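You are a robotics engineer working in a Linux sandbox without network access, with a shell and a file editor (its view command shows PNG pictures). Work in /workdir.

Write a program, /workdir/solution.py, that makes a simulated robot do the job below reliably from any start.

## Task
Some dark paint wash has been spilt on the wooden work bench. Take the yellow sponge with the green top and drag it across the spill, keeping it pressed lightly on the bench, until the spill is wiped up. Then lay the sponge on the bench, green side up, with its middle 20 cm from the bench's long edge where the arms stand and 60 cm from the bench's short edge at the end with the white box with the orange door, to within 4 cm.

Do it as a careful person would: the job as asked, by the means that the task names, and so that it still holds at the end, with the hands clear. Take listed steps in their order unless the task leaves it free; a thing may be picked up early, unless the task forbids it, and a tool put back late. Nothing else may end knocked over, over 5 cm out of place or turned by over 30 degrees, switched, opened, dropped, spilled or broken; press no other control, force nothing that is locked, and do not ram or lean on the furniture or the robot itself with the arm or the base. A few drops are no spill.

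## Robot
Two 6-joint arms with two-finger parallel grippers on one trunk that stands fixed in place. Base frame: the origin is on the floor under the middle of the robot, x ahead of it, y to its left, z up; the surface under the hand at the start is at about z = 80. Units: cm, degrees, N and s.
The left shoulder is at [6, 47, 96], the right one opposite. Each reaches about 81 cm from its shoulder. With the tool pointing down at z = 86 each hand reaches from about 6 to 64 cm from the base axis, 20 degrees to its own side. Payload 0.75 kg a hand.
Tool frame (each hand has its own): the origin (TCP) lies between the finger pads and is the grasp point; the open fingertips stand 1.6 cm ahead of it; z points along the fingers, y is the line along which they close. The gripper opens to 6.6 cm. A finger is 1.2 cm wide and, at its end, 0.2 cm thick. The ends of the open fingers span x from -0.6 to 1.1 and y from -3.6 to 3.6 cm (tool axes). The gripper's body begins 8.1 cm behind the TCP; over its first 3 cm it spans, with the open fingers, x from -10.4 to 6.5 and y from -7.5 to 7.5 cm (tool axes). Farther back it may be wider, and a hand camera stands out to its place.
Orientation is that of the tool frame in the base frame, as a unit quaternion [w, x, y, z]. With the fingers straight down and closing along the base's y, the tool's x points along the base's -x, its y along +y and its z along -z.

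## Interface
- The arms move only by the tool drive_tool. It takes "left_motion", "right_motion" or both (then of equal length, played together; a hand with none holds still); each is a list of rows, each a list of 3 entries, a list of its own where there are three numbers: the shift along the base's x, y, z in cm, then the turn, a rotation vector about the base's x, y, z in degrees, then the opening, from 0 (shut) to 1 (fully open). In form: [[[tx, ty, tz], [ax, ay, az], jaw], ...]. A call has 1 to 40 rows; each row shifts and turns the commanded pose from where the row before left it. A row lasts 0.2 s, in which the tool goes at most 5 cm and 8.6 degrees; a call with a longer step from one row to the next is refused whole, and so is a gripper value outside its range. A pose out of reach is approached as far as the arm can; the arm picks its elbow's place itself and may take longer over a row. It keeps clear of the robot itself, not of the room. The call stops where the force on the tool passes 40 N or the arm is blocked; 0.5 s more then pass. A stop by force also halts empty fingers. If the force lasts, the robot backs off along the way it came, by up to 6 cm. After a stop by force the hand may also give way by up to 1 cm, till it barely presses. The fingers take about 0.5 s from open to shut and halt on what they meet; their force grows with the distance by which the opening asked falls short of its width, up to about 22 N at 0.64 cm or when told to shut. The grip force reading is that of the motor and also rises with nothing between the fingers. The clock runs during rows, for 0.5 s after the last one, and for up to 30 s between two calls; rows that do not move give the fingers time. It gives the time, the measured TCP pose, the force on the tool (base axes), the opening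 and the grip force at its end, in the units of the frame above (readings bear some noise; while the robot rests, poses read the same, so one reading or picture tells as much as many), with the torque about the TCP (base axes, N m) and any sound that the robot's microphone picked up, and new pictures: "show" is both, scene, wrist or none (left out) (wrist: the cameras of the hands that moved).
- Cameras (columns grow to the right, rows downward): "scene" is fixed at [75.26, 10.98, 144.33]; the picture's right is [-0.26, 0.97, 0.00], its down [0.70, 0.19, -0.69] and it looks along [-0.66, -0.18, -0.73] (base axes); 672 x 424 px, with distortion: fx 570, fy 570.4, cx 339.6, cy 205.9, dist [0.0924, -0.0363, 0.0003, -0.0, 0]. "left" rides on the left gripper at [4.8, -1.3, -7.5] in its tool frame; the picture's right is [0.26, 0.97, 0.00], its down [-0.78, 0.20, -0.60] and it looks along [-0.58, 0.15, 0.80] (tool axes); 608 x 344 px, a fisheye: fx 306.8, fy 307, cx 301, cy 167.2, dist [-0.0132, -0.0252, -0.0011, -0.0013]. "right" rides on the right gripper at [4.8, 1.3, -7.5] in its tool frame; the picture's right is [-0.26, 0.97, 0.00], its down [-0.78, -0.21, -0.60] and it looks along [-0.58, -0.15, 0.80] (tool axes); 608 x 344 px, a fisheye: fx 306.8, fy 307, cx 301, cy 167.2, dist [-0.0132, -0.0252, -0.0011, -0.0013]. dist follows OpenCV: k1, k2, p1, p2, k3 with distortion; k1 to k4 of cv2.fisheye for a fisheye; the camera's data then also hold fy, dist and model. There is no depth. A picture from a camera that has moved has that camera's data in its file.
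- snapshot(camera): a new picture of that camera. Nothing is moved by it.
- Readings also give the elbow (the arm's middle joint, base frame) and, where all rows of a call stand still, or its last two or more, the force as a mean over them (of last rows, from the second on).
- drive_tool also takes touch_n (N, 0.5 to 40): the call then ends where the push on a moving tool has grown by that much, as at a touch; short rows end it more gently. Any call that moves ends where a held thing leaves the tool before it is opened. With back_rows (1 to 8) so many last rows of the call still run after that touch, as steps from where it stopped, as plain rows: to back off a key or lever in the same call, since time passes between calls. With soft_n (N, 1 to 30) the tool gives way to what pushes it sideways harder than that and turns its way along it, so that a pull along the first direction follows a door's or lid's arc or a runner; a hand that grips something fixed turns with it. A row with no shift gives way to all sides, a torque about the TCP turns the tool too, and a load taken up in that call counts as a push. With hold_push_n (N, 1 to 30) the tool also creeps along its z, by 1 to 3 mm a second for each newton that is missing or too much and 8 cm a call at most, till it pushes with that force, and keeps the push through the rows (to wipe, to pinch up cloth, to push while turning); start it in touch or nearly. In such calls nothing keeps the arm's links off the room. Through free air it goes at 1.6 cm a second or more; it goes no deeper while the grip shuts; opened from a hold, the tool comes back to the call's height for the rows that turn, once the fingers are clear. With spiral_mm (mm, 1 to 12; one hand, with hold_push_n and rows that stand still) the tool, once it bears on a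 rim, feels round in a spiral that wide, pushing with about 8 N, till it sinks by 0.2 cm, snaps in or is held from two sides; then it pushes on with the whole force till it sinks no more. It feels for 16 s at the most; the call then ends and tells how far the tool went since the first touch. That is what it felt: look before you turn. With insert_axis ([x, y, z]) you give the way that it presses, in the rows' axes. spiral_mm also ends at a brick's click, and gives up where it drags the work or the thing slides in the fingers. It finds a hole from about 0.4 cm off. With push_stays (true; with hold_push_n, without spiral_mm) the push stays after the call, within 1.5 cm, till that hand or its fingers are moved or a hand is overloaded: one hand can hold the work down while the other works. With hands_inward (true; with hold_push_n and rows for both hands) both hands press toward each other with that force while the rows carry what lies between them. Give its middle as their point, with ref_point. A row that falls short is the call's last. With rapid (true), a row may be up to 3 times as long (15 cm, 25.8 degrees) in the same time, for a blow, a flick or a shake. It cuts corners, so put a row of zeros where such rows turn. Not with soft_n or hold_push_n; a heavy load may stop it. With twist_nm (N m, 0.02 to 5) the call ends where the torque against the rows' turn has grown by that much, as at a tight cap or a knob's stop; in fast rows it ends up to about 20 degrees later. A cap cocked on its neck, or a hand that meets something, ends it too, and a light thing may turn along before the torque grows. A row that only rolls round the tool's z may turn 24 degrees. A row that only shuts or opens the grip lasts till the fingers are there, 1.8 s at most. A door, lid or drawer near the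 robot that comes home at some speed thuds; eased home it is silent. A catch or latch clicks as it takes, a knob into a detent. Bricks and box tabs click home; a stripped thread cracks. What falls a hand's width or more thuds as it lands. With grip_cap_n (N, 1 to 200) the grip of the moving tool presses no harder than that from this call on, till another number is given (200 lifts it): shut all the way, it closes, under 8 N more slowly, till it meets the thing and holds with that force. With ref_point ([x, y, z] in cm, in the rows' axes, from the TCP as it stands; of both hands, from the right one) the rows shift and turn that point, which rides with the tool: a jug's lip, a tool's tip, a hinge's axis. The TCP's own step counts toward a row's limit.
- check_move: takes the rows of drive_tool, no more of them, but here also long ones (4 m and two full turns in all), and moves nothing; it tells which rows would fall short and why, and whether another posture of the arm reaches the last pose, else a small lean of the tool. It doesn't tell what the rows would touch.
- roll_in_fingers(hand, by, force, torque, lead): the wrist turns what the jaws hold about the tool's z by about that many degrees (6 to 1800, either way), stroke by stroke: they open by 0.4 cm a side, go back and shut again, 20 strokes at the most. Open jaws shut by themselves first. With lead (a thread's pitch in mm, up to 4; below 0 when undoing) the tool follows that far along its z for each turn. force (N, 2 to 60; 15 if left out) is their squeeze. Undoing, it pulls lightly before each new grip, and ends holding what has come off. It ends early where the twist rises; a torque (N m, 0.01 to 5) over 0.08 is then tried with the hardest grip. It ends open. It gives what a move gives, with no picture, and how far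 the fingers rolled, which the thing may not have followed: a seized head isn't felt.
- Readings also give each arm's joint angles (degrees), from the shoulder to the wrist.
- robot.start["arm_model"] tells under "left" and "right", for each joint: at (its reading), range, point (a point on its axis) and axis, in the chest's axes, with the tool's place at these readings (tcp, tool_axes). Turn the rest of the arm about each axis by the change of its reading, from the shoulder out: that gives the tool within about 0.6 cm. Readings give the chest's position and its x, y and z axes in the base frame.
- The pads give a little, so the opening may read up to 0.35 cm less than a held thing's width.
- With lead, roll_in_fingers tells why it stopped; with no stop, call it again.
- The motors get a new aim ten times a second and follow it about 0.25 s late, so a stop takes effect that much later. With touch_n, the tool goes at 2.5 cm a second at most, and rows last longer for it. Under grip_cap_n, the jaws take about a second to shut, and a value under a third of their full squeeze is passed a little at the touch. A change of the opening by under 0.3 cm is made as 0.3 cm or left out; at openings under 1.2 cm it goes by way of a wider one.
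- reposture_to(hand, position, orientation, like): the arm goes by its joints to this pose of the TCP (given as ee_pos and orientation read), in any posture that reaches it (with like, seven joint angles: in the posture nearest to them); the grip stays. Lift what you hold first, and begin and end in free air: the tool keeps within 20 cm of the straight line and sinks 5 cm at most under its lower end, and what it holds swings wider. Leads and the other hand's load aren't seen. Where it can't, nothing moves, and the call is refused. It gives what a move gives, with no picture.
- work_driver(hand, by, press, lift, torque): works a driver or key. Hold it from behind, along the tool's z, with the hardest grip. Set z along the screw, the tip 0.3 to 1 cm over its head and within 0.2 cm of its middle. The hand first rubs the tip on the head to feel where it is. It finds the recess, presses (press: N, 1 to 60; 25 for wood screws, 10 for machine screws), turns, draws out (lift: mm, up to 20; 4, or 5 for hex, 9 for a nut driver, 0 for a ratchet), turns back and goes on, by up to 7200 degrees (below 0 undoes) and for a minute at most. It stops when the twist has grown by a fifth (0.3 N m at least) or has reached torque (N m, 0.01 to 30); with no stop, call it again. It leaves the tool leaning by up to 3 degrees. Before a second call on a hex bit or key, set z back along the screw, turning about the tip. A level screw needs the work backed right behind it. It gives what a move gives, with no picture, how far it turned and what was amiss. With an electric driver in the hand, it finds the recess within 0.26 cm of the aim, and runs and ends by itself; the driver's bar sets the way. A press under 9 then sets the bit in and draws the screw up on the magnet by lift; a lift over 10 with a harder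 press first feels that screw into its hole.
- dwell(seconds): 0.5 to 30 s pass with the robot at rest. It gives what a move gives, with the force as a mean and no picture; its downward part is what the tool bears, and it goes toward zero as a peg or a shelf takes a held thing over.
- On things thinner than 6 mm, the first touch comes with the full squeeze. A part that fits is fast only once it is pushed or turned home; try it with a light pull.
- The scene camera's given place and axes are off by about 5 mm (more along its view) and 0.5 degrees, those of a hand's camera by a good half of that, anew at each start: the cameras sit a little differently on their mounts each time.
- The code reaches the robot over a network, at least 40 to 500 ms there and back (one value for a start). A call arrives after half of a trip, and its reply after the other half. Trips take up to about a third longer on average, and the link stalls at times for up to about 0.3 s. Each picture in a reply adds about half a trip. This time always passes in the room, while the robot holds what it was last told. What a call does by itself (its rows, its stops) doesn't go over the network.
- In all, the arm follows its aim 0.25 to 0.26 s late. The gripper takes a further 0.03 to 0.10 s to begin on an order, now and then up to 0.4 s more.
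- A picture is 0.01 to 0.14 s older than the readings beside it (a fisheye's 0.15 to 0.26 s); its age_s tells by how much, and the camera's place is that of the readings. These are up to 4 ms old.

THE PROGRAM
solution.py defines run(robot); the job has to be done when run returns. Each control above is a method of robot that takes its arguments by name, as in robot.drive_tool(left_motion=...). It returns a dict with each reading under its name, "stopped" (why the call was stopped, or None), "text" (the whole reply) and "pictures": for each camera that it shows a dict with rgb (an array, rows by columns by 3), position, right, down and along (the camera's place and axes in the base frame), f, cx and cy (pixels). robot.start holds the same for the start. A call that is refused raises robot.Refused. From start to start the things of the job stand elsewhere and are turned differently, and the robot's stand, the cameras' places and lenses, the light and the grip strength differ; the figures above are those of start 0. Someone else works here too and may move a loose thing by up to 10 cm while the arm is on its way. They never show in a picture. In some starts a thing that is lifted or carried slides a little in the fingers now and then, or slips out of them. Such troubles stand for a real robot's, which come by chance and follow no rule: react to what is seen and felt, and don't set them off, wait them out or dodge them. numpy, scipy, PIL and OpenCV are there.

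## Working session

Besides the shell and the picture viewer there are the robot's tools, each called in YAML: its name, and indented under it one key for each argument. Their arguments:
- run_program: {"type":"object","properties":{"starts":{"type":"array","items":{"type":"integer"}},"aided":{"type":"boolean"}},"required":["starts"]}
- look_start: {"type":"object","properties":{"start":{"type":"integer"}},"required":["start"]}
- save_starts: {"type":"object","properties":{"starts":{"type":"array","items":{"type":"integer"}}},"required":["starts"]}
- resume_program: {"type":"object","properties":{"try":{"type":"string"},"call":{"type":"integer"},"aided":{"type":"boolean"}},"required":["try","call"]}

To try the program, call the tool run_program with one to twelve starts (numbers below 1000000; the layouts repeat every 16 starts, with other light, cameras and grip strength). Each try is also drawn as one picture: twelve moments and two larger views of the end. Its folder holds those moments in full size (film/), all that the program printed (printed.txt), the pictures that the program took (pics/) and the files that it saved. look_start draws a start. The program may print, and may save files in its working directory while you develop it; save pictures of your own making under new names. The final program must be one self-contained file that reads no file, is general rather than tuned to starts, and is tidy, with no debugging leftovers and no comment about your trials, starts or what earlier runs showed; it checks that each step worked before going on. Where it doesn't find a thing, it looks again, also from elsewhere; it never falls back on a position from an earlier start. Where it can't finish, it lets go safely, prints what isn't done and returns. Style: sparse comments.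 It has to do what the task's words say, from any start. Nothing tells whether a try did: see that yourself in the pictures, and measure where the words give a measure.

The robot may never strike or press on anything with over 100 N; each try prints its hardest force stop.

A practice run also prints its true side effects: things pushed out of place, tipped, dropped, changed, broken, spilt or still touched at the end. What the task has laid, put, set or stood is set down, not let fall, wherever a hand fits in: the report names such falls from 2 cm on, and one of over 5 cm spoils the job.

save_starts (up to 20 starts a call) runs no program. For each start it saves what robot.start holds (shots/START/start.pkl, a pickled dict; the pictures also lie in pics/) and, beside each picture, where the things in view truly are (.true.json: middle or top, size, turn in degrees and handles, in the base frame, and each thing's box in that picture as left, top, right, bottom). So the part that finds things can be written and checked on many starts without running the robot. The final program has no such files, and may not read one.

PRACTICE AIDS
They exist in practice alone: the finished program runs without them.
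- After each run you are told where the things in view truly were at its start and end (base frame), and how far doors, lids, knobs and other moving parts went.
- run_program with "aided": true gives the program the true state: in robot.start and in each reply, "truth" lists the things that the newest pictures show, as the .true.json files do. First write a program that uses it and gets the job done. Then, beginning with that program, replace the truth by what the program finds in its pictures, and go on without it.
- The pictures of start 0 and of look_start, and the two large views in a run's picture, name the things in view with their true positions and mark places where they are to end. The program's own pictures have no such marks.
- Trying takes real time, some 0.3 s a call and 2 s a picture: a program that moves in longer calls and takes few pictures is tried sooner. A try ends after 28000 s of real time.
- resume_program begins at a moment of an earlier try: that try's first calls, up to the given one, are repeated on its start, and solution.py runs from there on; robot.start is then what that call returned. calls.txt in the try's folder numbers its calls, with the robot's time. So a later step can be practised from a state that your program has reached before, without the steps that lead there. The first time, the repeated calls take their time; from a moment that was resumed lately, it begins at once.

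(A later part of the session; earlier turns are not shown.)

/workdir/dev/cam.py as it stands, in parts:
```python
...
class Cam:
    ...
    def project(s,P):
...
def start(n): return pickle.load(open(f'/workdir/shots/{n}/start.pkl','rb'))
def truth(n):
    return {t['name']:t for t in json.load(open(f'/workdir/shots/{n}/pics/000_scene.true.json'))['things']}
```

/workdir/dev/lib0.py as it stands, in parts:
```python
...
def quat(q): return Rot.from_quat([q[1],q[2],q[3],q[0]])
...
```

```bash
cd /workdir; ls runs/003_start0 runs/003_start0/pics | head -80; head -70 runs/003_start0/printed.txt; cat runs/003_start0/calls.txt | cut -c1-200
```

```text
runs/003_start0:
calls.txt
film
film.png
log.pkl
pics
printed.txt
solution.py

runs/003_start0/pics:
000_left.json
000_left.png
000_right.json
000_right.png
000_scene.json
000_scene.png
001_right.json
001_right.png
001_scene.json
001_scene.png
002_left.json
002_left.png
002_scene.json
002_scene.png
005_left.json
005_left.png
005_scene.json
005_scene.png
006_left.json
006_left.png
006_scene.json
006_scene.png
007_left.json
007_left.png
007_scene.json
007_scene.png
008_left.json
008_left.png
008_scene.json
008_scene.png
009_left.json
009_left.png
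009_scene.json
009_scene.png
010_left.json
010_left.png
010_scene.json
010_scene.png
011_left.json
011_left.png
011_scene.json
011_scene.png
012_left.json
012_left.png
012_scene.json
012_scene.png
013_left.json
013_left.png
013_scene.json
013_scene.png
015_left.json
015_left.png
015_scene.json
015_scene.png
016_left.json
016_left.png
016_scene.json
016_scene.png
<class 'list'> ['sponge', 'bench front strip', 'miniature cushion', 'miniature log', 'white brick panel', 'miniature log', 'miniature log', 'log dish', 'grey brick panel', 'miniature log', 'miniature cushion', 'miniature cushion', 'miniature book', 'miniature book', 'miniature book', 'miniature potted palm']
park       t=2.8 cmd [ 30. -38. 102.] [-30.  -0.   0.] err [-0.05 -0.21  0.23] [ 0.34 -0.22 -0.06] F [11.4, 5.6, 5.8] gap 6.61 0.0 
      sponge [39.5, 5.1, 81.6] 42.0 0 [9.5, 6.5, 3.2]
time_s: 2.8
left_ee_pos: [32.91, 13.19, 105.72]
left_orientation: [-0.003, 0.0, 1.0, 0.003]
left_force: [-5.6, 6.9, -4.6]
left_mean force: [-5.89, 7.29, -6.03]
left_wrist_torque: [-0.31, -0.18, 0.0]
left_finger_gap: 6.61
left_gripper_force: 0.0
left_joint angles: [51.4, 15.0, 0.0, 70.8, 0.1, 94.8, 51.4]
left_elbow: [14.41, 36.39, 123.41]
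right_ee_pos: [29.95, -38.21, 102.23]
right_orientation: [-0.002, 0.256, 0.967, 0.0]
right_force: [11.4, 5.6, 5.8]
right_mean force: [11.03, 4.77, 5.35]
right_wrist_torque: [-0.23, 0.31, 0.03]
right_finger_gap: 6.61
right_gripper_force: 0.0
right_joint angles: [20.0, -19.1, 0.0, 116.9, 0.2, 82.3, 49.7]
right_elbow: [2.1, -48.41, 126.3]
right joints allow a turn about the tool's z of: [120.0, -220.0]
chest position: [0.01, -0.01, 96.0]
chest axes: [[1.0, 0.0, 0.0], [0.0, 1.0, 0.0], [0.0, 0.0, 1.0]]
dict_keys(['stopped', 'text', 'time_s', 'left_ee_pos', 'left_orientation', 'left_force', 'left_mean force', 'left_wrist_torque', 'left_finger_gap', 'left_gripper_force', 'left_joint angles', 'left_elbow', 'right_ee_pos', 'right_orientation', 'right_force', 'right_mean force', 'right_wrist_torque', 'right_finger_gap', 'right_gripper_force', 'right_joint angles', 'right_elbow', "right joints allow a turn about the tool's z of", 'chest position', 'chest axes', 'truth', 'pictures'])
hover      t=5.4 cmd [39.5  5.1 94. ] [42. -0.  0.] err [-0.01  0.22 -0.11] [-0.06  0.81  0.18] F [-16.2, 21.5, -5.3] gap 6.61 0.1 
      sponge [39.5, 5.1, 81.6] 42.0 0 [9.5, 6.5, 3.2]
still      t=6.8 cmd [39.5  5.1 94. ] [42. -0.  0.] err [ 0.    0.19 -0.09] [-0.06  0.81  0.18] F [-13.9, 18.8, -4.4] gap 6.61 0.0 
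      sponge [39.5, 5.1, 81.6] 42.0 0 [9.5, 6.5, 3.2]
still      t=8.1 cmd [39.5  5.1 94. ] [42. -0.  0.] err [ 0.01  0.18 -0.08] [-0.06  0.81  0.18] F [-13.2, 17.6, -4.0] gap 6.61 0.0 
      sponge [39.5, 5.1, 81.6] 42.0 0 [9.5, 6.5, 3.2]
low        t=10.1 cmd [39.5  5.1 87. ] [42. -0.  0.] err [0.05 0.14 0.61] [-0.06  0.68 -0.14] F [3.6, -3.8, 6.2] gap 6.61 0.0 
      sponge [43.3, 0.3, 81.6] 41.0 0 [9.5, 6.5, 3.2]
down       t=11.9 cmd [39.5  5.1 86. ] [42. -0.  0.] err [-0.13  0.2   0.4 ] [-0.06  0.72 -0.03] F [4.8, -4.7, 6.4] gap 6.61 0.1 
      sponge [44.4, -1.1, 81.6] 40.0 0 [9.5, 6.5, 3.2]
down       t=13.7 cmd [39.5  5.1 85.3] [42. -0.  0.] err [-0.11  0.2   0.43] [-0.06  0.68 -0.14] F [2.8, -4.3, 6.2] gap 6.61 0.1 
      sponge [44.4, -1.1, 81.6] 40.0 0 [9.5, 6.5, 3.2]
down       t=15.5 cmd [39.5  5.1 84.6] [42. -0.  0.] err [-0.11  0.2   0.44] [-0.06  0.68 -0.14] F [2.6, -3.4, 5.5] gap 6.61 0.1 
      sponge [44.4, -1.1, 81.6] 40.0 0 [9.5, 6.5, 3.2]
down       t=17.1 cmd [39.5  5.1 84. ] [42. -0.  0.] err [-0.12  0.16  0.5 ] [-0.06  0.68 -0.14] F [3.3, -4.3, 6.2] gap 6.61 0.0 
      sponge [44.4, -1.1, 81.6] 40.0 0 [9.5, 6.5, 3.2]
down       t=18.9 cmd [39.5  5.1 83.3] [42. -0.  0.] err [-0.13  0.2   0.45] [-0.06  0.68 -0.14] F [3.2, -3.6, 5.7] gap 6.61 0.1 
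      sponge [44.4, -1.1, 81.6] 40.0 0 [9.5, 6.5, 3.2]
down       t=20.7 cmd [39.5  5.1 82.6] [42. -0.  0.] err [-0.15  0.2   0.43] [-0.06  0.72 -0.03] F [4.6, -3.5, 6.8] gap 6.61 0.1 
      sponge [44.4, -1.1, 81.6] 40.0 0 [9.5, 6.5, 3.2]
shut       t=22.9 cmd [39.5  5.1 82.6] [42. -0.  0.] err [-0.17  0.29  0.09] [-0.16  0.94 -0.11] F [-3.2, 5.7, 1.8] gap 0.0 16.2 
      sponge [44.4, -1.1, 81.6] 40.0 0 [9.5, 6.5, 3.2]
time_s: 22.9
left_ee_pos: [39.33, 5.39, 82.69]
left_orientation: [0.008, -0.357, 0.934, 0.002]
left_force: [-3.2, 5.7, 1.8]
left_mean force: [-0.5, 1.57, 2.49]
left_wrist_torque: [-0.29, -0.18, -0.02]
left_finger_gap: 0.0
left_gripper_force: 16.2
left_joint angles: [51.6, 44.4, 0.0, 66.4, -0.9, 69.2, 93.8]
left_elbow: [21.72, 27.19, 113.3]
right_ee_pos: [29.82, -38.31, 102.19]
right_orientation: [-0.001, 0.257, 0.966, 0.002]
right_force: [4.1, 1.6, -0.4]
right_mean force: [4.88, 2.41, 0.33]
right_wrist_torque: [-0.09, 0.1, -0.03]
right_finger_gap: 6.61
right_gripper_force: 0.0
right_joint angles: [19.9, -19.4, 0.0, 117.3, 0.3, 82.2, 49.6]
right_elbow: [1.93, -48.5, 126.3]
left joints allow a turn about the tool's z of: [270.0, -80.0]
chest position: [0.01, -0.01, 96.0]
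chest axes: [[1.0, 0.0, 0.0], [0.0, 1.0, 0.0], [0.0, 0.0, 1.0]]
1 2.8 s drive_tool
2 5.4 s drive_tool
3 6.8 s drive_tool
4 8.1 s drive_tool
5 10.1 s drive_tool
6 11.9 s drive_tool
7 13.7 s drive_tool
8 15.5 s drive_tool
9 17.1 s drive_tool
10 18.9 s drive_tool
11 20.7 s drive_tool
12 22.9 s drive_tool
13 24.9 s drive_tool
14 26.9 s drive_tool
15 28.9 s drive_tool
16 32.1 s drive_tool
```

View /workdir/runs/003_start0/film.png

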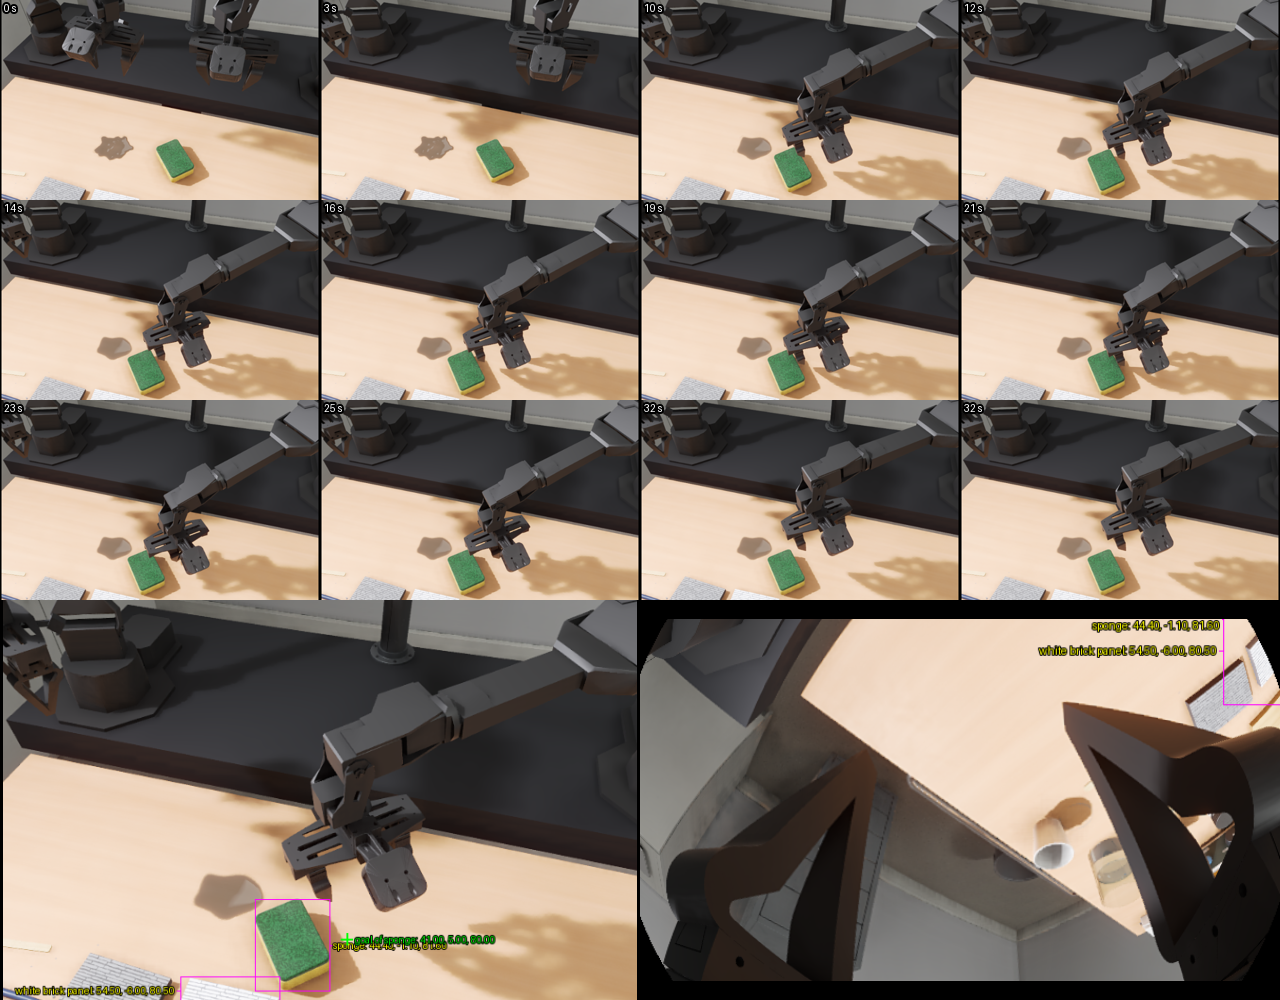

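```bash
cd /workdir; cat > dev/mont.py <<'E'
import sys,cv2,numpy as np
# mont.py out cols scale files...
out,cols,sc=sys.argv[1],int(sys.argv[2]),float(sys.argv[3])
L=[]
for f in sys.argv[4:]:
    im=cv2.imread(f); im=cv2.resize(im,None,fx=sc,fy=sc,interpolation=cv2.INTER_AREA if sc<1 else cv2.INTER_CUBIC)
    cv2.putText(im,f.split('/')[-1][:-4],(5,16),0,0.55,(0,0,255),2); L.append(im)
h=max(i.shape[0] for i in L); w=max(i.shape[1] for i in L)
L=[np.pad(i,((0,h-i.shape[0]),(0,w-i.shape[1]),(0,0))) for i in L]
while len(L)%cols: L.append(np.zeros_like(L[0]))
cv2.imwrite(out,np.vstack([np.hstack(L[i:i+cols]) for i in range(0,len(L),cols)]),[cv2.IMWRITE_JPEG_QUALITY,90])
E
p=runs/003_start0/pics; python3 dev/mont.py dev/m.jpg 3 1 $p/002_left.png $p/005_left.png $p/011_left.png $p/002_scene.png $p/005_scene.png $p/016_scene.png
```

```text
(no output)
```

View /workdir/dev/m.jpg

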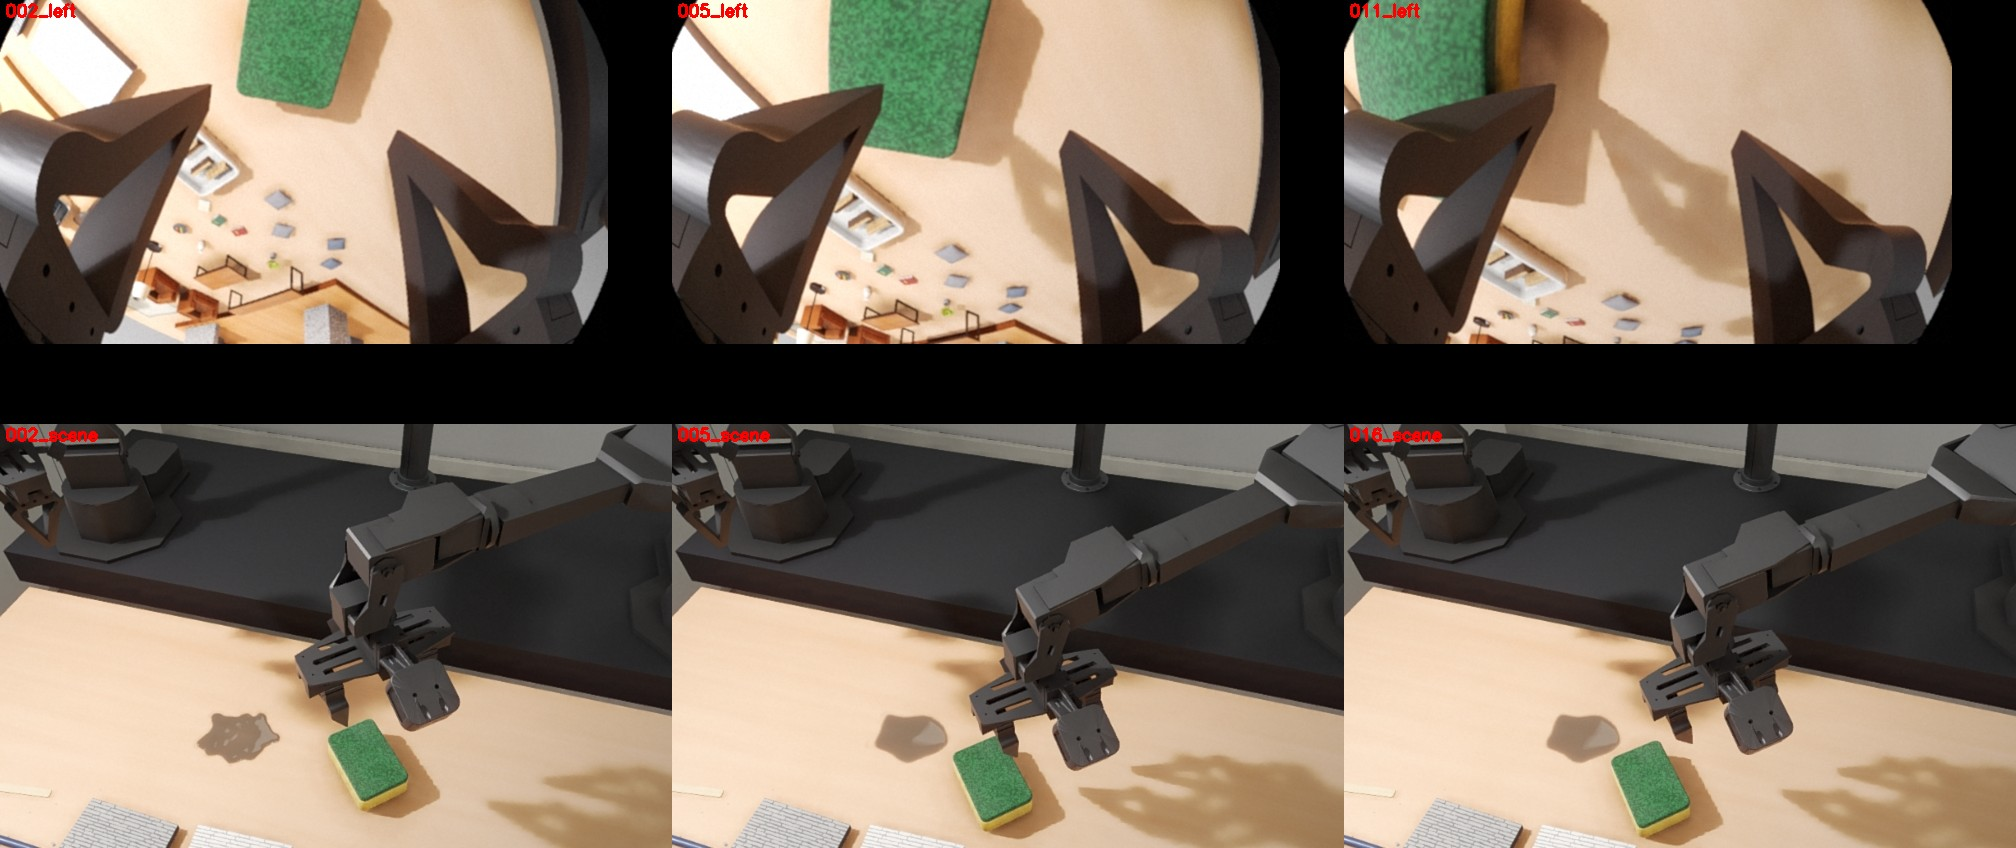

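```bash
cd /workdir; cat > dev/z.py <<'E'
import sys; sys.path.insert(0,'dev')
from cam import *
from lib0 import *
L=[]
for n,side in ((0,'left'),(3,'left'),(0,'right'),(7,'right')):
    d=start(n); c=Cam(d['pictures'][side]); R=quat(d[side+'_orientation']); p=np.array(d[side+'_ee_pos'])
    print(R.inv().apply(c.pos-p), R.inv().apply(c.R).round(3).tolist())
    im=cv2.resize(c.rgb[50:200,150:470,::-1],None,fx=3,fy=3,interpolation=cv2.INTER_CUBIC)
    for y in (-3.4,3.4):
        for x,z in ((-.6,1.6),(.6,1.6),(0,0),(1.1,1.6)):
            u=(c.project(p+R.apply([[x,y,z]]))[0]-[150,50]+.5)*3
            cv2.circle(im,tuple(u.astype(int)),3,(0,0,255) if z else (0,255,0),-1)
    L.append(im)
cv2.imwrite('dev/m.jpg',np.vstack([np.hstack(L[:2]),np.hstack(L[2:])]))
E
python3 dev/z.py
```

```text
[ 4.84 -1.24 -7.5 ] [[0.256, 0.967, -0.003], [-0.776, 0.204, -0.596], [-0.576, 0.154, 0.803]]
[ 4.9  -1.28 -7.51] [[0.257, 0.967, -0.0], [-0.775, 0.205, -0.598], [-0.578, 0.154, 0.802]]
[ 4.9   1.27 -7.47] [[-0.255, 0.967, -0.0], [-0.777, -0.205, -0.595], [-0.576, -0.152, 0.803]]
[ 4.92  1.27 -7.44] [[-0.256, 0.967, -0.002], [-0.775, -0.206, -0.598], [-0.578, -0.152, 0.802]]
```

View /workdir/dev/m.jpg

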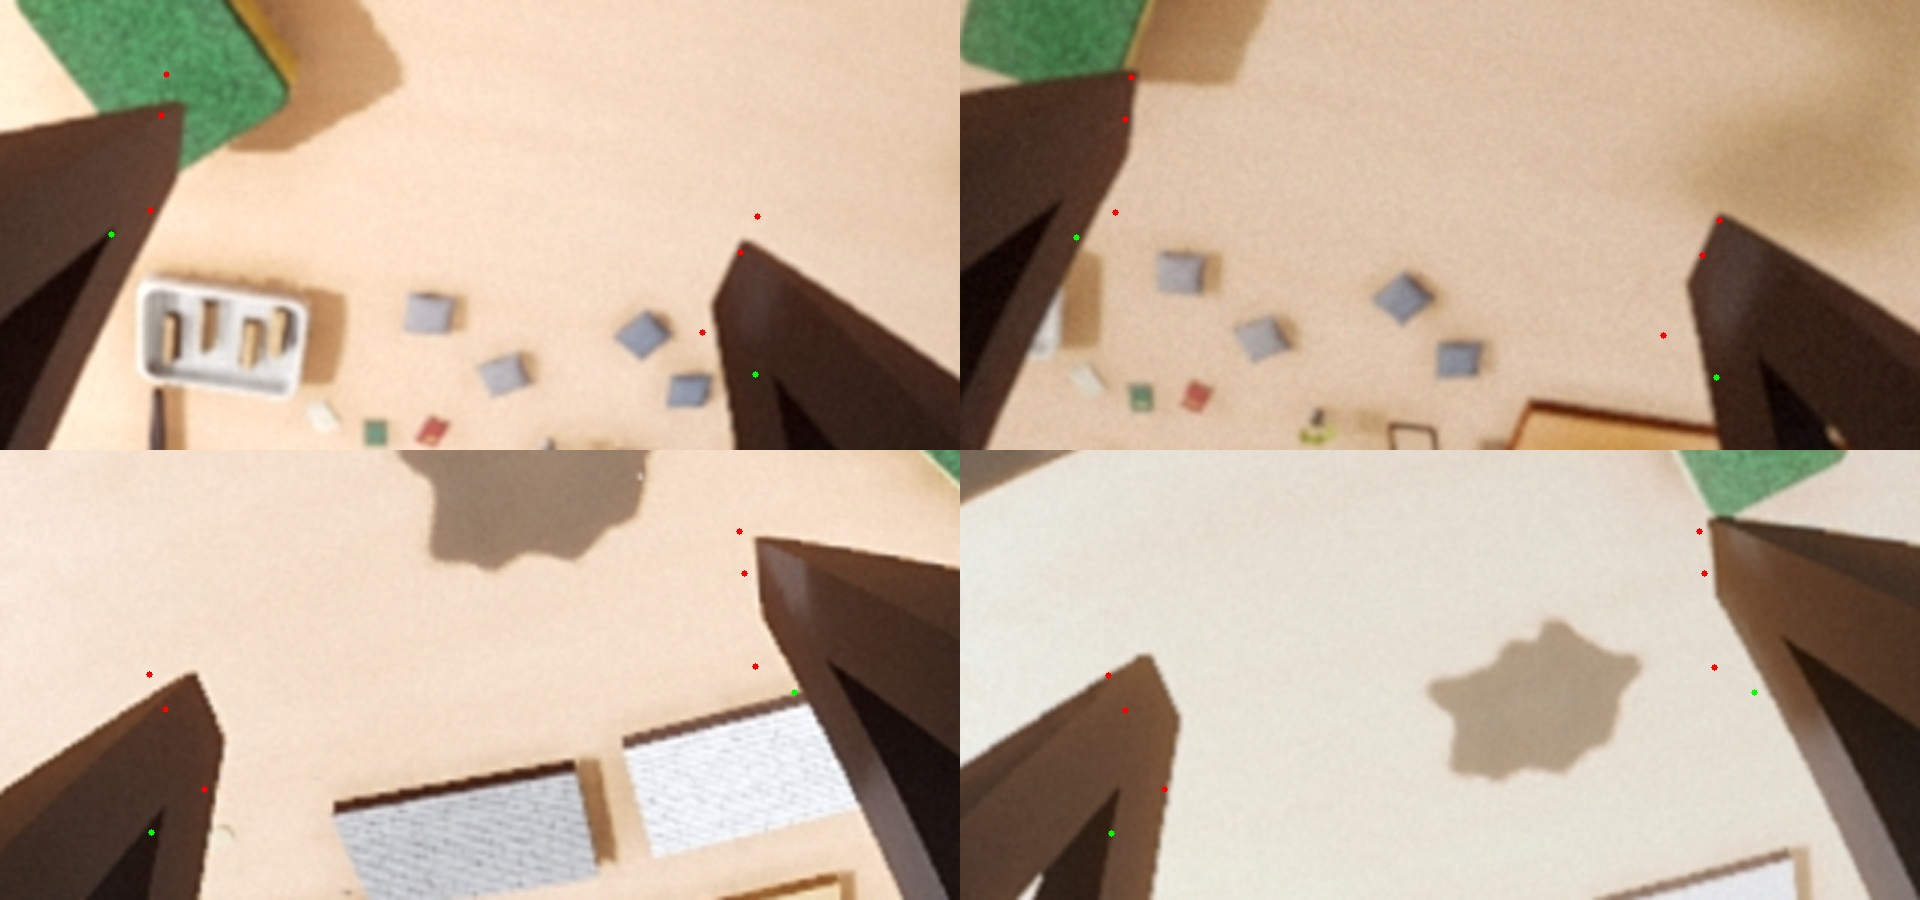

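save_starts:
  starts: [16,17,18,19,20,21,22,23,24,25,26,27,28,29,30,31,32,33,34,35]

```text
shots/16: start.pkl, pics/000_scene.true.json, pics/000_right.true.json, pics/000_left.true.json
shots/17: start.pkl, pics/000_scene.true.json, pics/000_right.true.json, pics/000_left.true.json
shots/18: start.pkl, pics/000_scene.true.json, pics/000_right.true.json, pics/000_left.true.json
shots/19: start.pkl, pics/000_scene.true.json, pics/000_right.true.json, pics/000_left.true.json
shots/20: start.pkl, pics/000_scene.true.json, pics/000_right.true.json, pics/000_left.true.json
shots/21: start.pkl, pics/000_scene.true.json, pics/000_right.true.json, pics/000_left.true.json
shots/22: start.pkl, pics/000_scene.true.json, pics/000_right.true.json, pics/000_left.true.json
shots/23: start.pkl, pics/000_scene.true.json, pics/000_right.true.json, pics/000_left.true.json
shots/24: start.pkl, pics/000_scene.true.json, pics/000_right.true.json, pics/000_left.true.json
shots/25: start.pkl, pics/000_scene.true.json, pics/000_right.true.json, pics/000_left.true.json
shots/26: start.pkl, pics/000_scene.true.json, pics/000_right.true.json, pics/000_left.true.json
shots/27: start.pkl, pics/000_scene.true.json, pics/000_right.true.json, pics/000_left.true.json
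shots/28: start.pkl, pics/000_scene.true.json, pics/000_right.true.json, pics/000_left.true.json
shots/29: start.pkl, pics/000_scene.true.json, pics/000_right.true.json, pics/000_left.true.json
shots/30: start.pkl, pics/000_scene.true.json, pics/000_right.true.json, pics/000_left.true.json
shots/31: start.pkl, pics/000_scene.true.json, pics/000_right.true.json, pics/000_left.true.json
shots/32: start.pkl, pics/000_scene.true.json, pics/000_right.true.json, pics/000_left.true.json
shots/33: start.pkl, pics/000_scene.true.json, pics/000_right.true.json, pics/000_left.true.json
shots/34: start.pkl, pics/000_scene.true.json, pics/000_right.true.json, pics/000_left.true.json
shots/35: start.pkl, pics/000_scene.true.json, pics/000_right.true.json, pics/000_left.true.json
```

save_starts:
  starts: [36,37,38,39,40,41,42,43,44,45,46,47,48,49,50,51,52,53,54,55]

```text
shots/36: start.pkl, pics/000_scene.true.json, pics/000_right.true.json, pics/000_left.true.json
shots/37: start.pkl, pics/000_scene.true.json, pics/000_right.true.json, pics/000_left.true.json
shots/38: start.pkl, pics/000_scene.true.json, pics/000_right.true.json, pics/000_left.true.json
shots/39: start.pkl, pics/000_scene.true.json, pics/000_right.true.json, pics/000_left.true.json
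shots/40: start.pkl, pics/000_scene.true.json, pics/000_right.true.json, pics/000_left.true.json
shots/41: start.pkl, pics/000_scene.true.json, pics/000_right.true.json, pics/000_left.true.json
shots/42: start.pkl, pics/000_scene.true.json, pics/000_right.true.json, pics/000_left.true.json
shots/43: start.pkl, pics/000_scene.true.json, pics/000_right.true.json, pics/000_left.true.json
shots/44: start.pkl, pics/000_scene.true.json, pics/000_right.true.json, pics/000_left.true.json
shots/45: start.pkl, pics/000_scene.true.json, pics/000_right.true.json, pics/000_left.true.json
shots/46: start.pkl, pics/000_scene.true.json, pics/000_right.true.json, pics/000_left.true.json
shots/47: start.pkl, pics/000_scene.true.json, pics/000_right.true.json, pics/000_left.true.json
shots/48: start.pkl, pics/000_scene.true.json, pics/000_right.true.json, pics/000_left.true.json
shots/49: start.pkl, pics/000_scene.true.json, pics/000_right.true.json, pics/000_left.true.json
shots/50: start.pkl, pics/000_scene.true.json, pics/000_right.true.json, pics/000_left.true.json
shots/51: start.pkl, pics/000_scene.true.json, pics/000_right.true.json, pics/000_left.true.json
shots/52: start.pkl, pics/000_scene.true.json, pics/000_right.true.json, pics/000_left.true.json
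shots/53: start.pkl, pics/000_scene.true.json, pics/000_right.true.json, pics/000_left.true.json
shots/54: start.pkl, pics/000_scene.true.json, pics/000_right.true.json, pics/000_left.true.json
shots/55: start.pkl, pics/000_scene.true.json, pics/000_right.true.json, pics/000_left.true.json
```

```bash
cd /workdir; cat > dev/ov2.py <<'E'
import sys; sys.path.insert(0,'dev')
from cam import *
L=[]
for n in range(16,56):
    d=start(n); t=truth(n)
    im=cv2.resize(d['pictures']['scene']['rgb'][:,:,::-1],None,fx=.5,fy=.5,interpolation=cv2.INTER_AREA)
    cv2.putText(im,str(n),(5,25),0,0.7,(0,0,255),2); L.append(im)
    if n<34: print(n,t['sponge']['centre'],t['sponge']['yaw'],t['sponge']['size'],t['bench front strip']['top'],t['bench front strip']['yaw'],d['pictures']['scene']['position'],d['pictures']['left']['f'],d['left_ee_pos'])
L+=[np.zeros_like(L[0])]*2
cv2.imwrite('dev/m.jpg',np.vstack([np.hstack(L[i*6:i*6+6]) for i in range(7)]))
E
python3 dev/ov2.py
```

```text
16 [39.5, 5.1, 81.6] 42.0 [9.5, 6.5, 3.2] [35.0, 60.0, 80.0] -90.0 [ 67.15  38.13 132.34] 306.8 [26.93, 10.78, 108.61]
17 [44.0, 13.4, 81.6] -113.0 [9.5, 6.5, 3.2] [35.0, 70.0, 80.0] -90.0 [ 78.85  10.07 144.74] 306.8 [29.78, 19.3, 108.68]
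18 [41.4, 17.6, 81.6] -86.0 [9.5, 6.5, 3.2] [35.0, 70.0, 80.0] -90.0 [ 81.5   13.32 141.35] 306.8 [34.52, 23.66, 103.37]
19 [37.5, 16.8, 81.6] -11.0 [9.5, 6.5, 3.2] [35.0, 65.0, 80.0] -90.0 [ 72.18  10.99 154.05] 306.8 [42.36, 30.81, 104.61]
20 [29.6, 5.1, 81.6] 39.0 [9.5, 6.5, 3.2] [35.0, 60.0, 80.0] -90.0 [-13.86  37.51 139.23] 306.8 [32.64, 13.84, 102.96]
21 [39.2, 5.1, 81.6] 52.0 [9.5, 6.5, 3.2] [35.0, 65.0, 80.0] -90.0 [ 73.24  35.   136.24] 306.8 [35.43, 22.17, 104.02]
22 [29.3, 25.5, 81.6] -130.0 [9.5, 6.5, 3.2] [35.0, 70.0, 80.0] -90.0 [-20.76  49.57 134.38] 306.8 [37.22, 28.23, 102.36]
23 [30.7, -1.0, 81.6] 15.0 [9.5, 6.5, 3.2] [40.0, 60.0, 80.0] -90.0 [101.89   0.28 168.87] 306.8 [38.51, 16.27, 98.15]
24 [45.3, 21.7, 81.6] 99.0 [9.5, 6.5, 3.2] [40.0, 70.0, 80.0] -90.0 [ 85.24  21.03 142.8 ] 306.8 [32.07, 26.85, 108.85]
25 [26.7, 18.0, 81.6] -158.0 [9.5, 6.5, 3.2] [35.0, 65.0, 80.0] -90.0 [ 40.37  58.33 139.06] 306.8 [34.41, 23.84, 109.25]
26 [28.7, 5.8, 81.6] 12.0 [9.5, 6.5, 3.2] [35.0, 60.0, 80.0] -90.0 [ 80.2   -3.98 133.88] 306.8 [32.44, 14.34, 105.97]
27 [29.4, 13.6, 81.6] -8.0 [9.5, 6.5, 3.2] [35.0, 65.0, 80.0] -90.0 [ 75.31  -6.04 140.33] 306.8 [35.2, 22.68, 108.08]
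28 [41.0, 13.0, 81.6] -26.0 [9.5, 6.5, 3.2] [35.0, 65.0, 80.0] -90.0 [ 99.14 -45.55 156.13] 306.8 [31.71, 15.8, 104.14]
29 [36.6, 12.4, 81.6] -44.0 [9.5, 6.5, 3.2] [35.0, 65.0, 80.0] -90.0 [ -8.65  30.15 146.49] 306.8 [32.08, 15.06, 106.77]
30 [44.0, 10.3, 81.6] -164.0 [9.5, 6.5, 3.2] [35.0, 65.0, 80.0] -90.0 [ 36.23 -53.83 134.8 ] 306.8 [30.9, 17.3, 105.49]
31 [34.5, 11.6, 81.6] -10.0 [9.5, 6.5, 3.2] [35.0, 65.0, 80.0] -90.0 [ 80.96  36.15 176.75] 306.8 [35.92, 21.52, 106.45]
32 [39.5, 5.1, 81.6] 42.0 [9.5, 6.5, 3.2] [35.0, 60.0, 80.0] -90.0 [ 87.54  -4.35 130.47] 306.8 [31.95, 15.29, 104.39]
33 [44.0, 13.4, 81.6] -113.0 [9.5, 6.5, 3.2] [35.0, 70.0, 80.0] -90.0 [ 92.01  34.88 131.44] 306.8 [41.86, 34.52, 107.18]
```

View /workdir/dev/m.jpg

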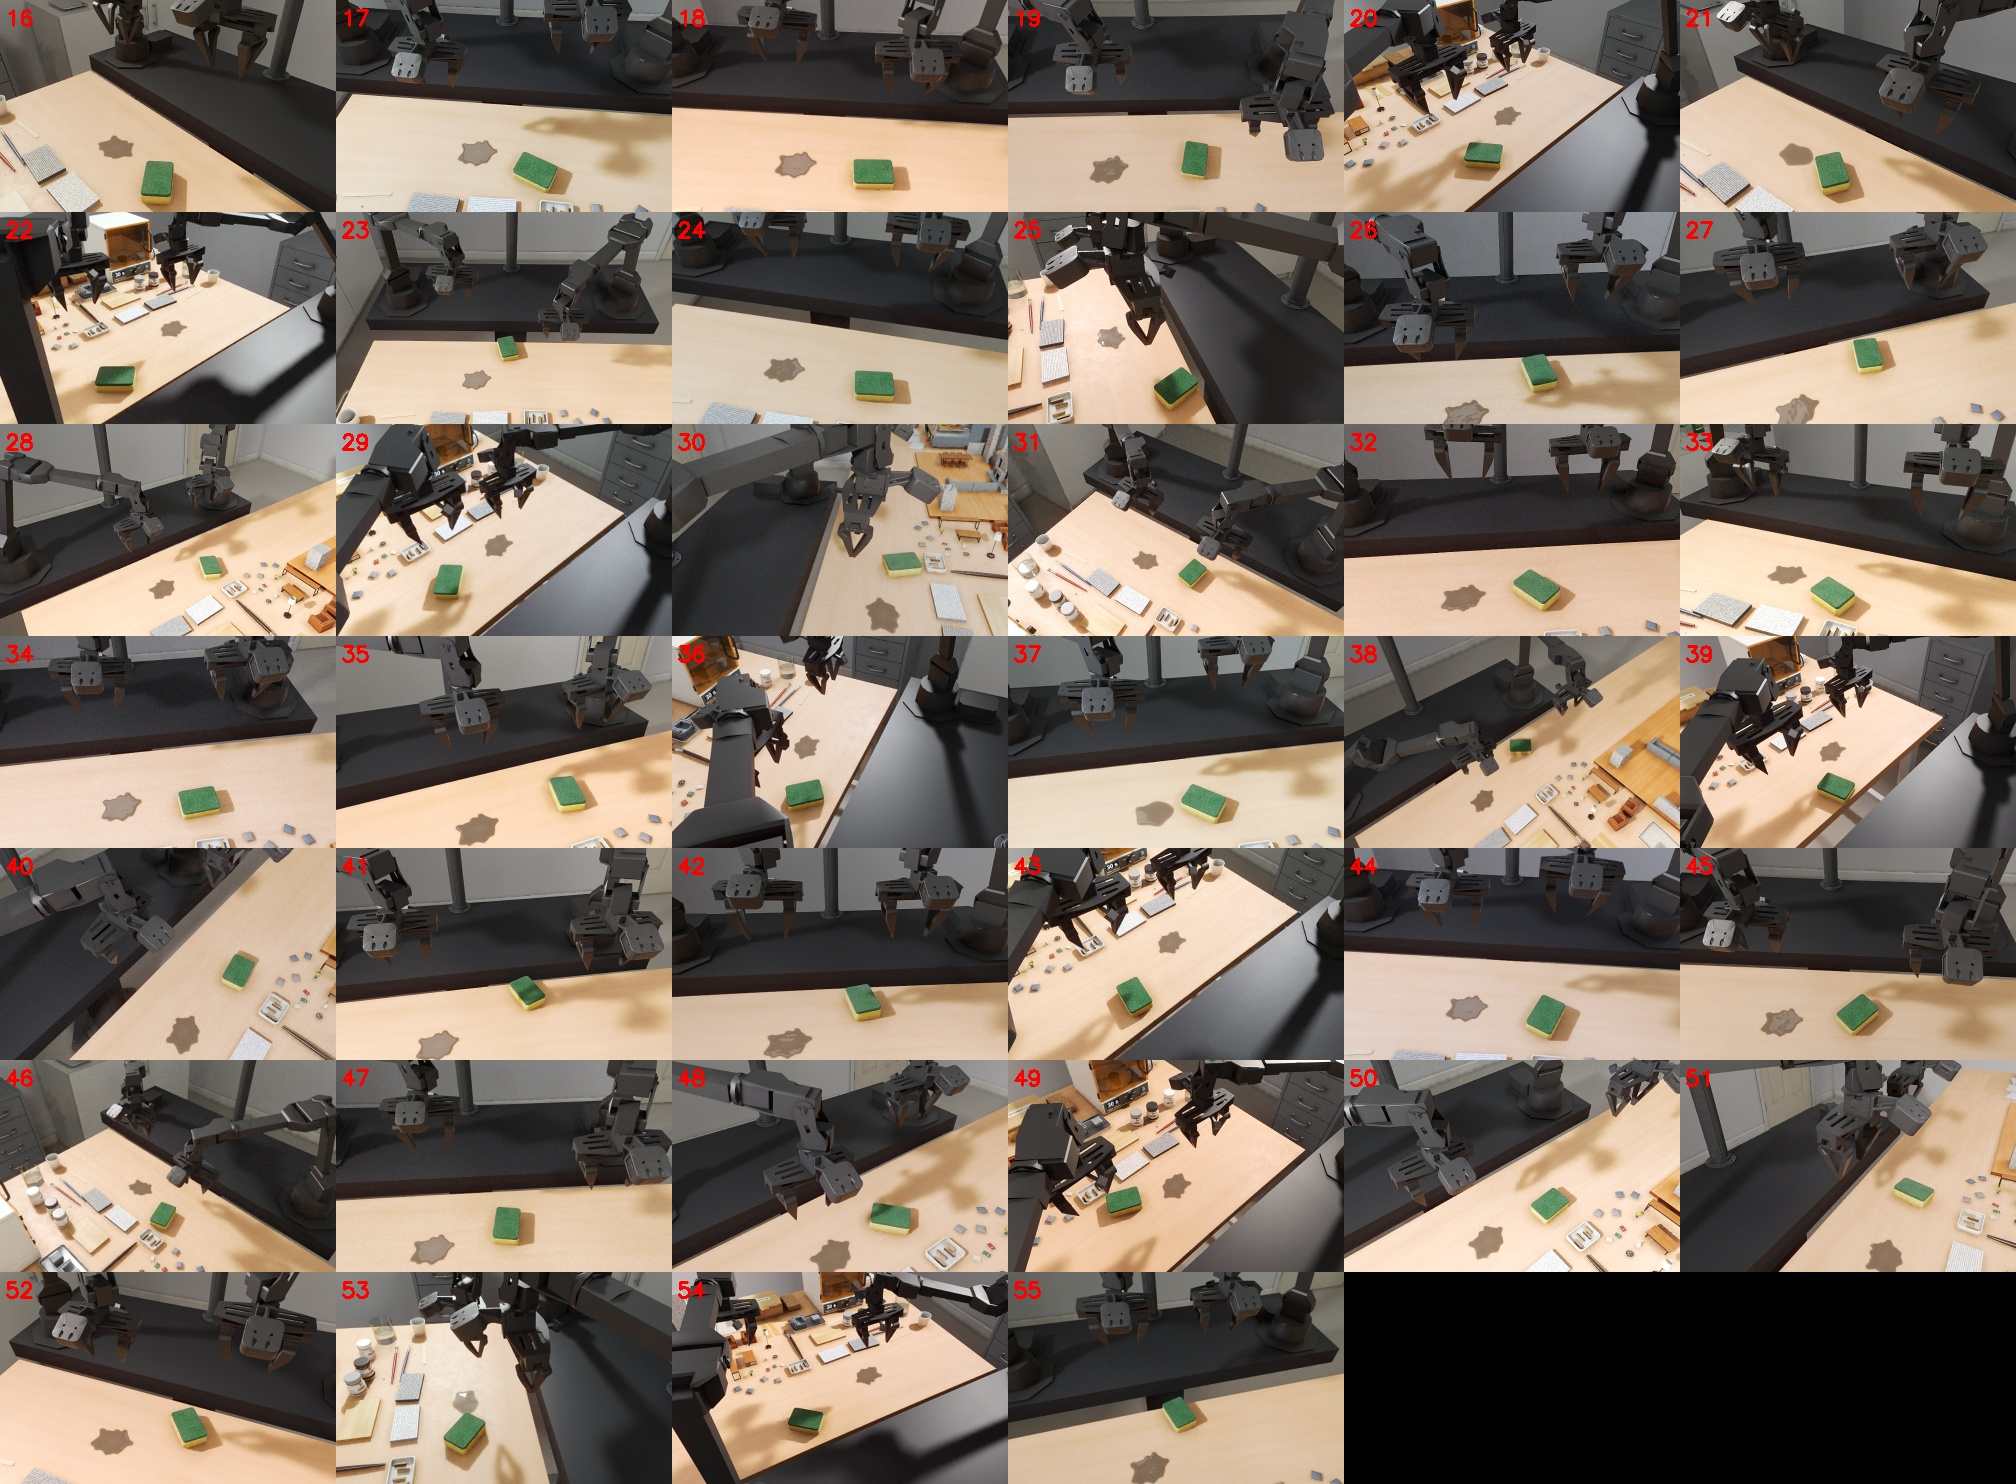

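```bash
cd /workdir; cat > dev/p_cam.py <<'E'
import cv2
import numpy as np
from scipy import ndimage
from scipy.optimize import least_squares
from scipy.spatial.transform import Rotation as Rot

BENCH_Z = 80.0
SPONGE_HALF = np.array([4.75, 3.25])
SPONGE_HEIGHT = 3.2
SPONGE_TOP = BENCH_Z + SPONGE_HEIGHT
PAD_THICKNESS = 0.7
PAD_CORNER = 0.8
TIP_CORNERS = np.array([[0.9, -3.4, 1.6], [0.9, 3.4, 1.6]])


def heading(deg):
    return np.array([np.cos(np.radians(deg)), np.sin(np.radians(deg))])


def bearing(v):
    return float(np.degrees(np.arctan2(v[1], v[0])))


def wrap(deg, period=360.0):
    return (deg + period / 2) % period - period / 2


class View:
    """A picture with its camera model."""

    def __init__(self, picture):
        self.rgb = picture["rgb"]
        self.pos = np.array(picture["position"], float)
        u, _, vt = np.linalg.svd(np.array([picture[k] for k in ("right", "down", "along")], float))
        self.axes = u @ vt
        self.focal = np.array([picture["f"], picture.get("fy", picture["f"])], float)
        self.centre = np.array([picture["cx"], picture["cy"]], float)
        k = np.array(picture.get("dist", [0.0] * 5), float)
        self.angles = np.linspace(0, 1.3, 400)
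        if picture.get("model") == "fisheye":
            t = self.angles
            self.radii = t * (1 + k[0] * t**2 + k[1] * t**4 + k[2] * t**6 + k[3] * t**8)
        else:
            self.angles *= 0.65
            t = np.tan(self.angles)
            self.radii = t * (1 + k[0] * t**2 + k[1] * t**4 + k[4] * t**6)
        self.radii = np.maximum.accumulate(self.radii)

    def project(self, points):
        q = (np.asarray(points, float) - self.pos) @ self.axes.T
        r = np.hypot(q[..., 0], q[..., 1]) + 1e-9
        radius = np.interp(np.arctan2(r, q[..., 2]), self.angles, self.radii, right=10.0)
        return q[..., :2] * (radius / r)[..., None] * self.focal + self.centre

    def rays(self, pixels):
        q = (np.asarray(pixels, float) - self.centre) / self.focal
        r = np.hypot(q[..., 0], q[..., 1]) + 1e-9
        angle = np.interp(r, self.radii, self.angles)
        local = np.concatenate([q * (np.sin(angle) / r)[..., None], np.cos(angle)[..., None]], -1)
        return local @ self.axes

    def on_plane(self, pixels, z):
        return cut(self.pos, self.rays(pixels), z)


def cut(origin, rays, z):
    """Where rays meet the level z; rays that never do end far away."""
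    return origin[:2] + rays[..., :2] * ((z - origin[2]) / np.minimum(rays[..., 2], -1e-3))[..., None]


def box_distance(points, half, corner=0.0):
    q = np.abs(points) - half + corner
    return np.linalg.norm(np.maximum(q, 0), axis=-1) + np.minimum(q.max(-1), 0) - corner


def green_mask(rgb):
    r, g, b = cv2.GaussianBlur(rgb.astype(np.float32), (0, 0), 1.0).transpose(2, 0, 1)
    mask = (g - r > 0.09 * g + 3) & (g - b > 0.06 * g + 2)
    mask = cv2.morphologyEx(mask.astype(np.uint8), cv2.MORPH_OPEN, np.ones((3, 3), np.uint8))
    return ndimage.binary_fill_holes(mask)
E
cat > dev/t1.py <<'E'
import sys; sys.path.insert(0,'dev')
from p_cam import *
from cam import start,truth
L=[]
for n in (0,4,6,7,13,22,25,28,38,39,43,46,54,53,36,20):
    d=start(n); t=truth(n); v=View(d['pictures']['scene']); m=green_mask(v.rgb)
    u=v.project(np.array(t['sponge']['centre'])).astype(int)
    im=cv2.resize(v.rgb[:,:,::-1],None,fx=3,fy=3,interpolation=cv2.INTER_CUBIC)
    cs,_=cv2.findContours(m.astype(np.uint8),cv2.RETR_EXTERNAL,cv2.CHAIN_APPROX_NONE)
    for c in cs:
        for p in c[:,0]: im[p[1]*3+1,p[0]*3+1]=(255,0,255)
    im=np.pad(im,((200,200),(200,200),(0,0)))
    L.append(im[u[1]*3+200-150:u[1]*3+200+130,u[0]*3:u[0]*3+400])
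cv2.imwrite('dev/m.png',np.vstack([np.hstack(L[i*4:i*4+4]) for i in range(4)]))
E
python3 dev/t1.py
```

```text
(no output)
```

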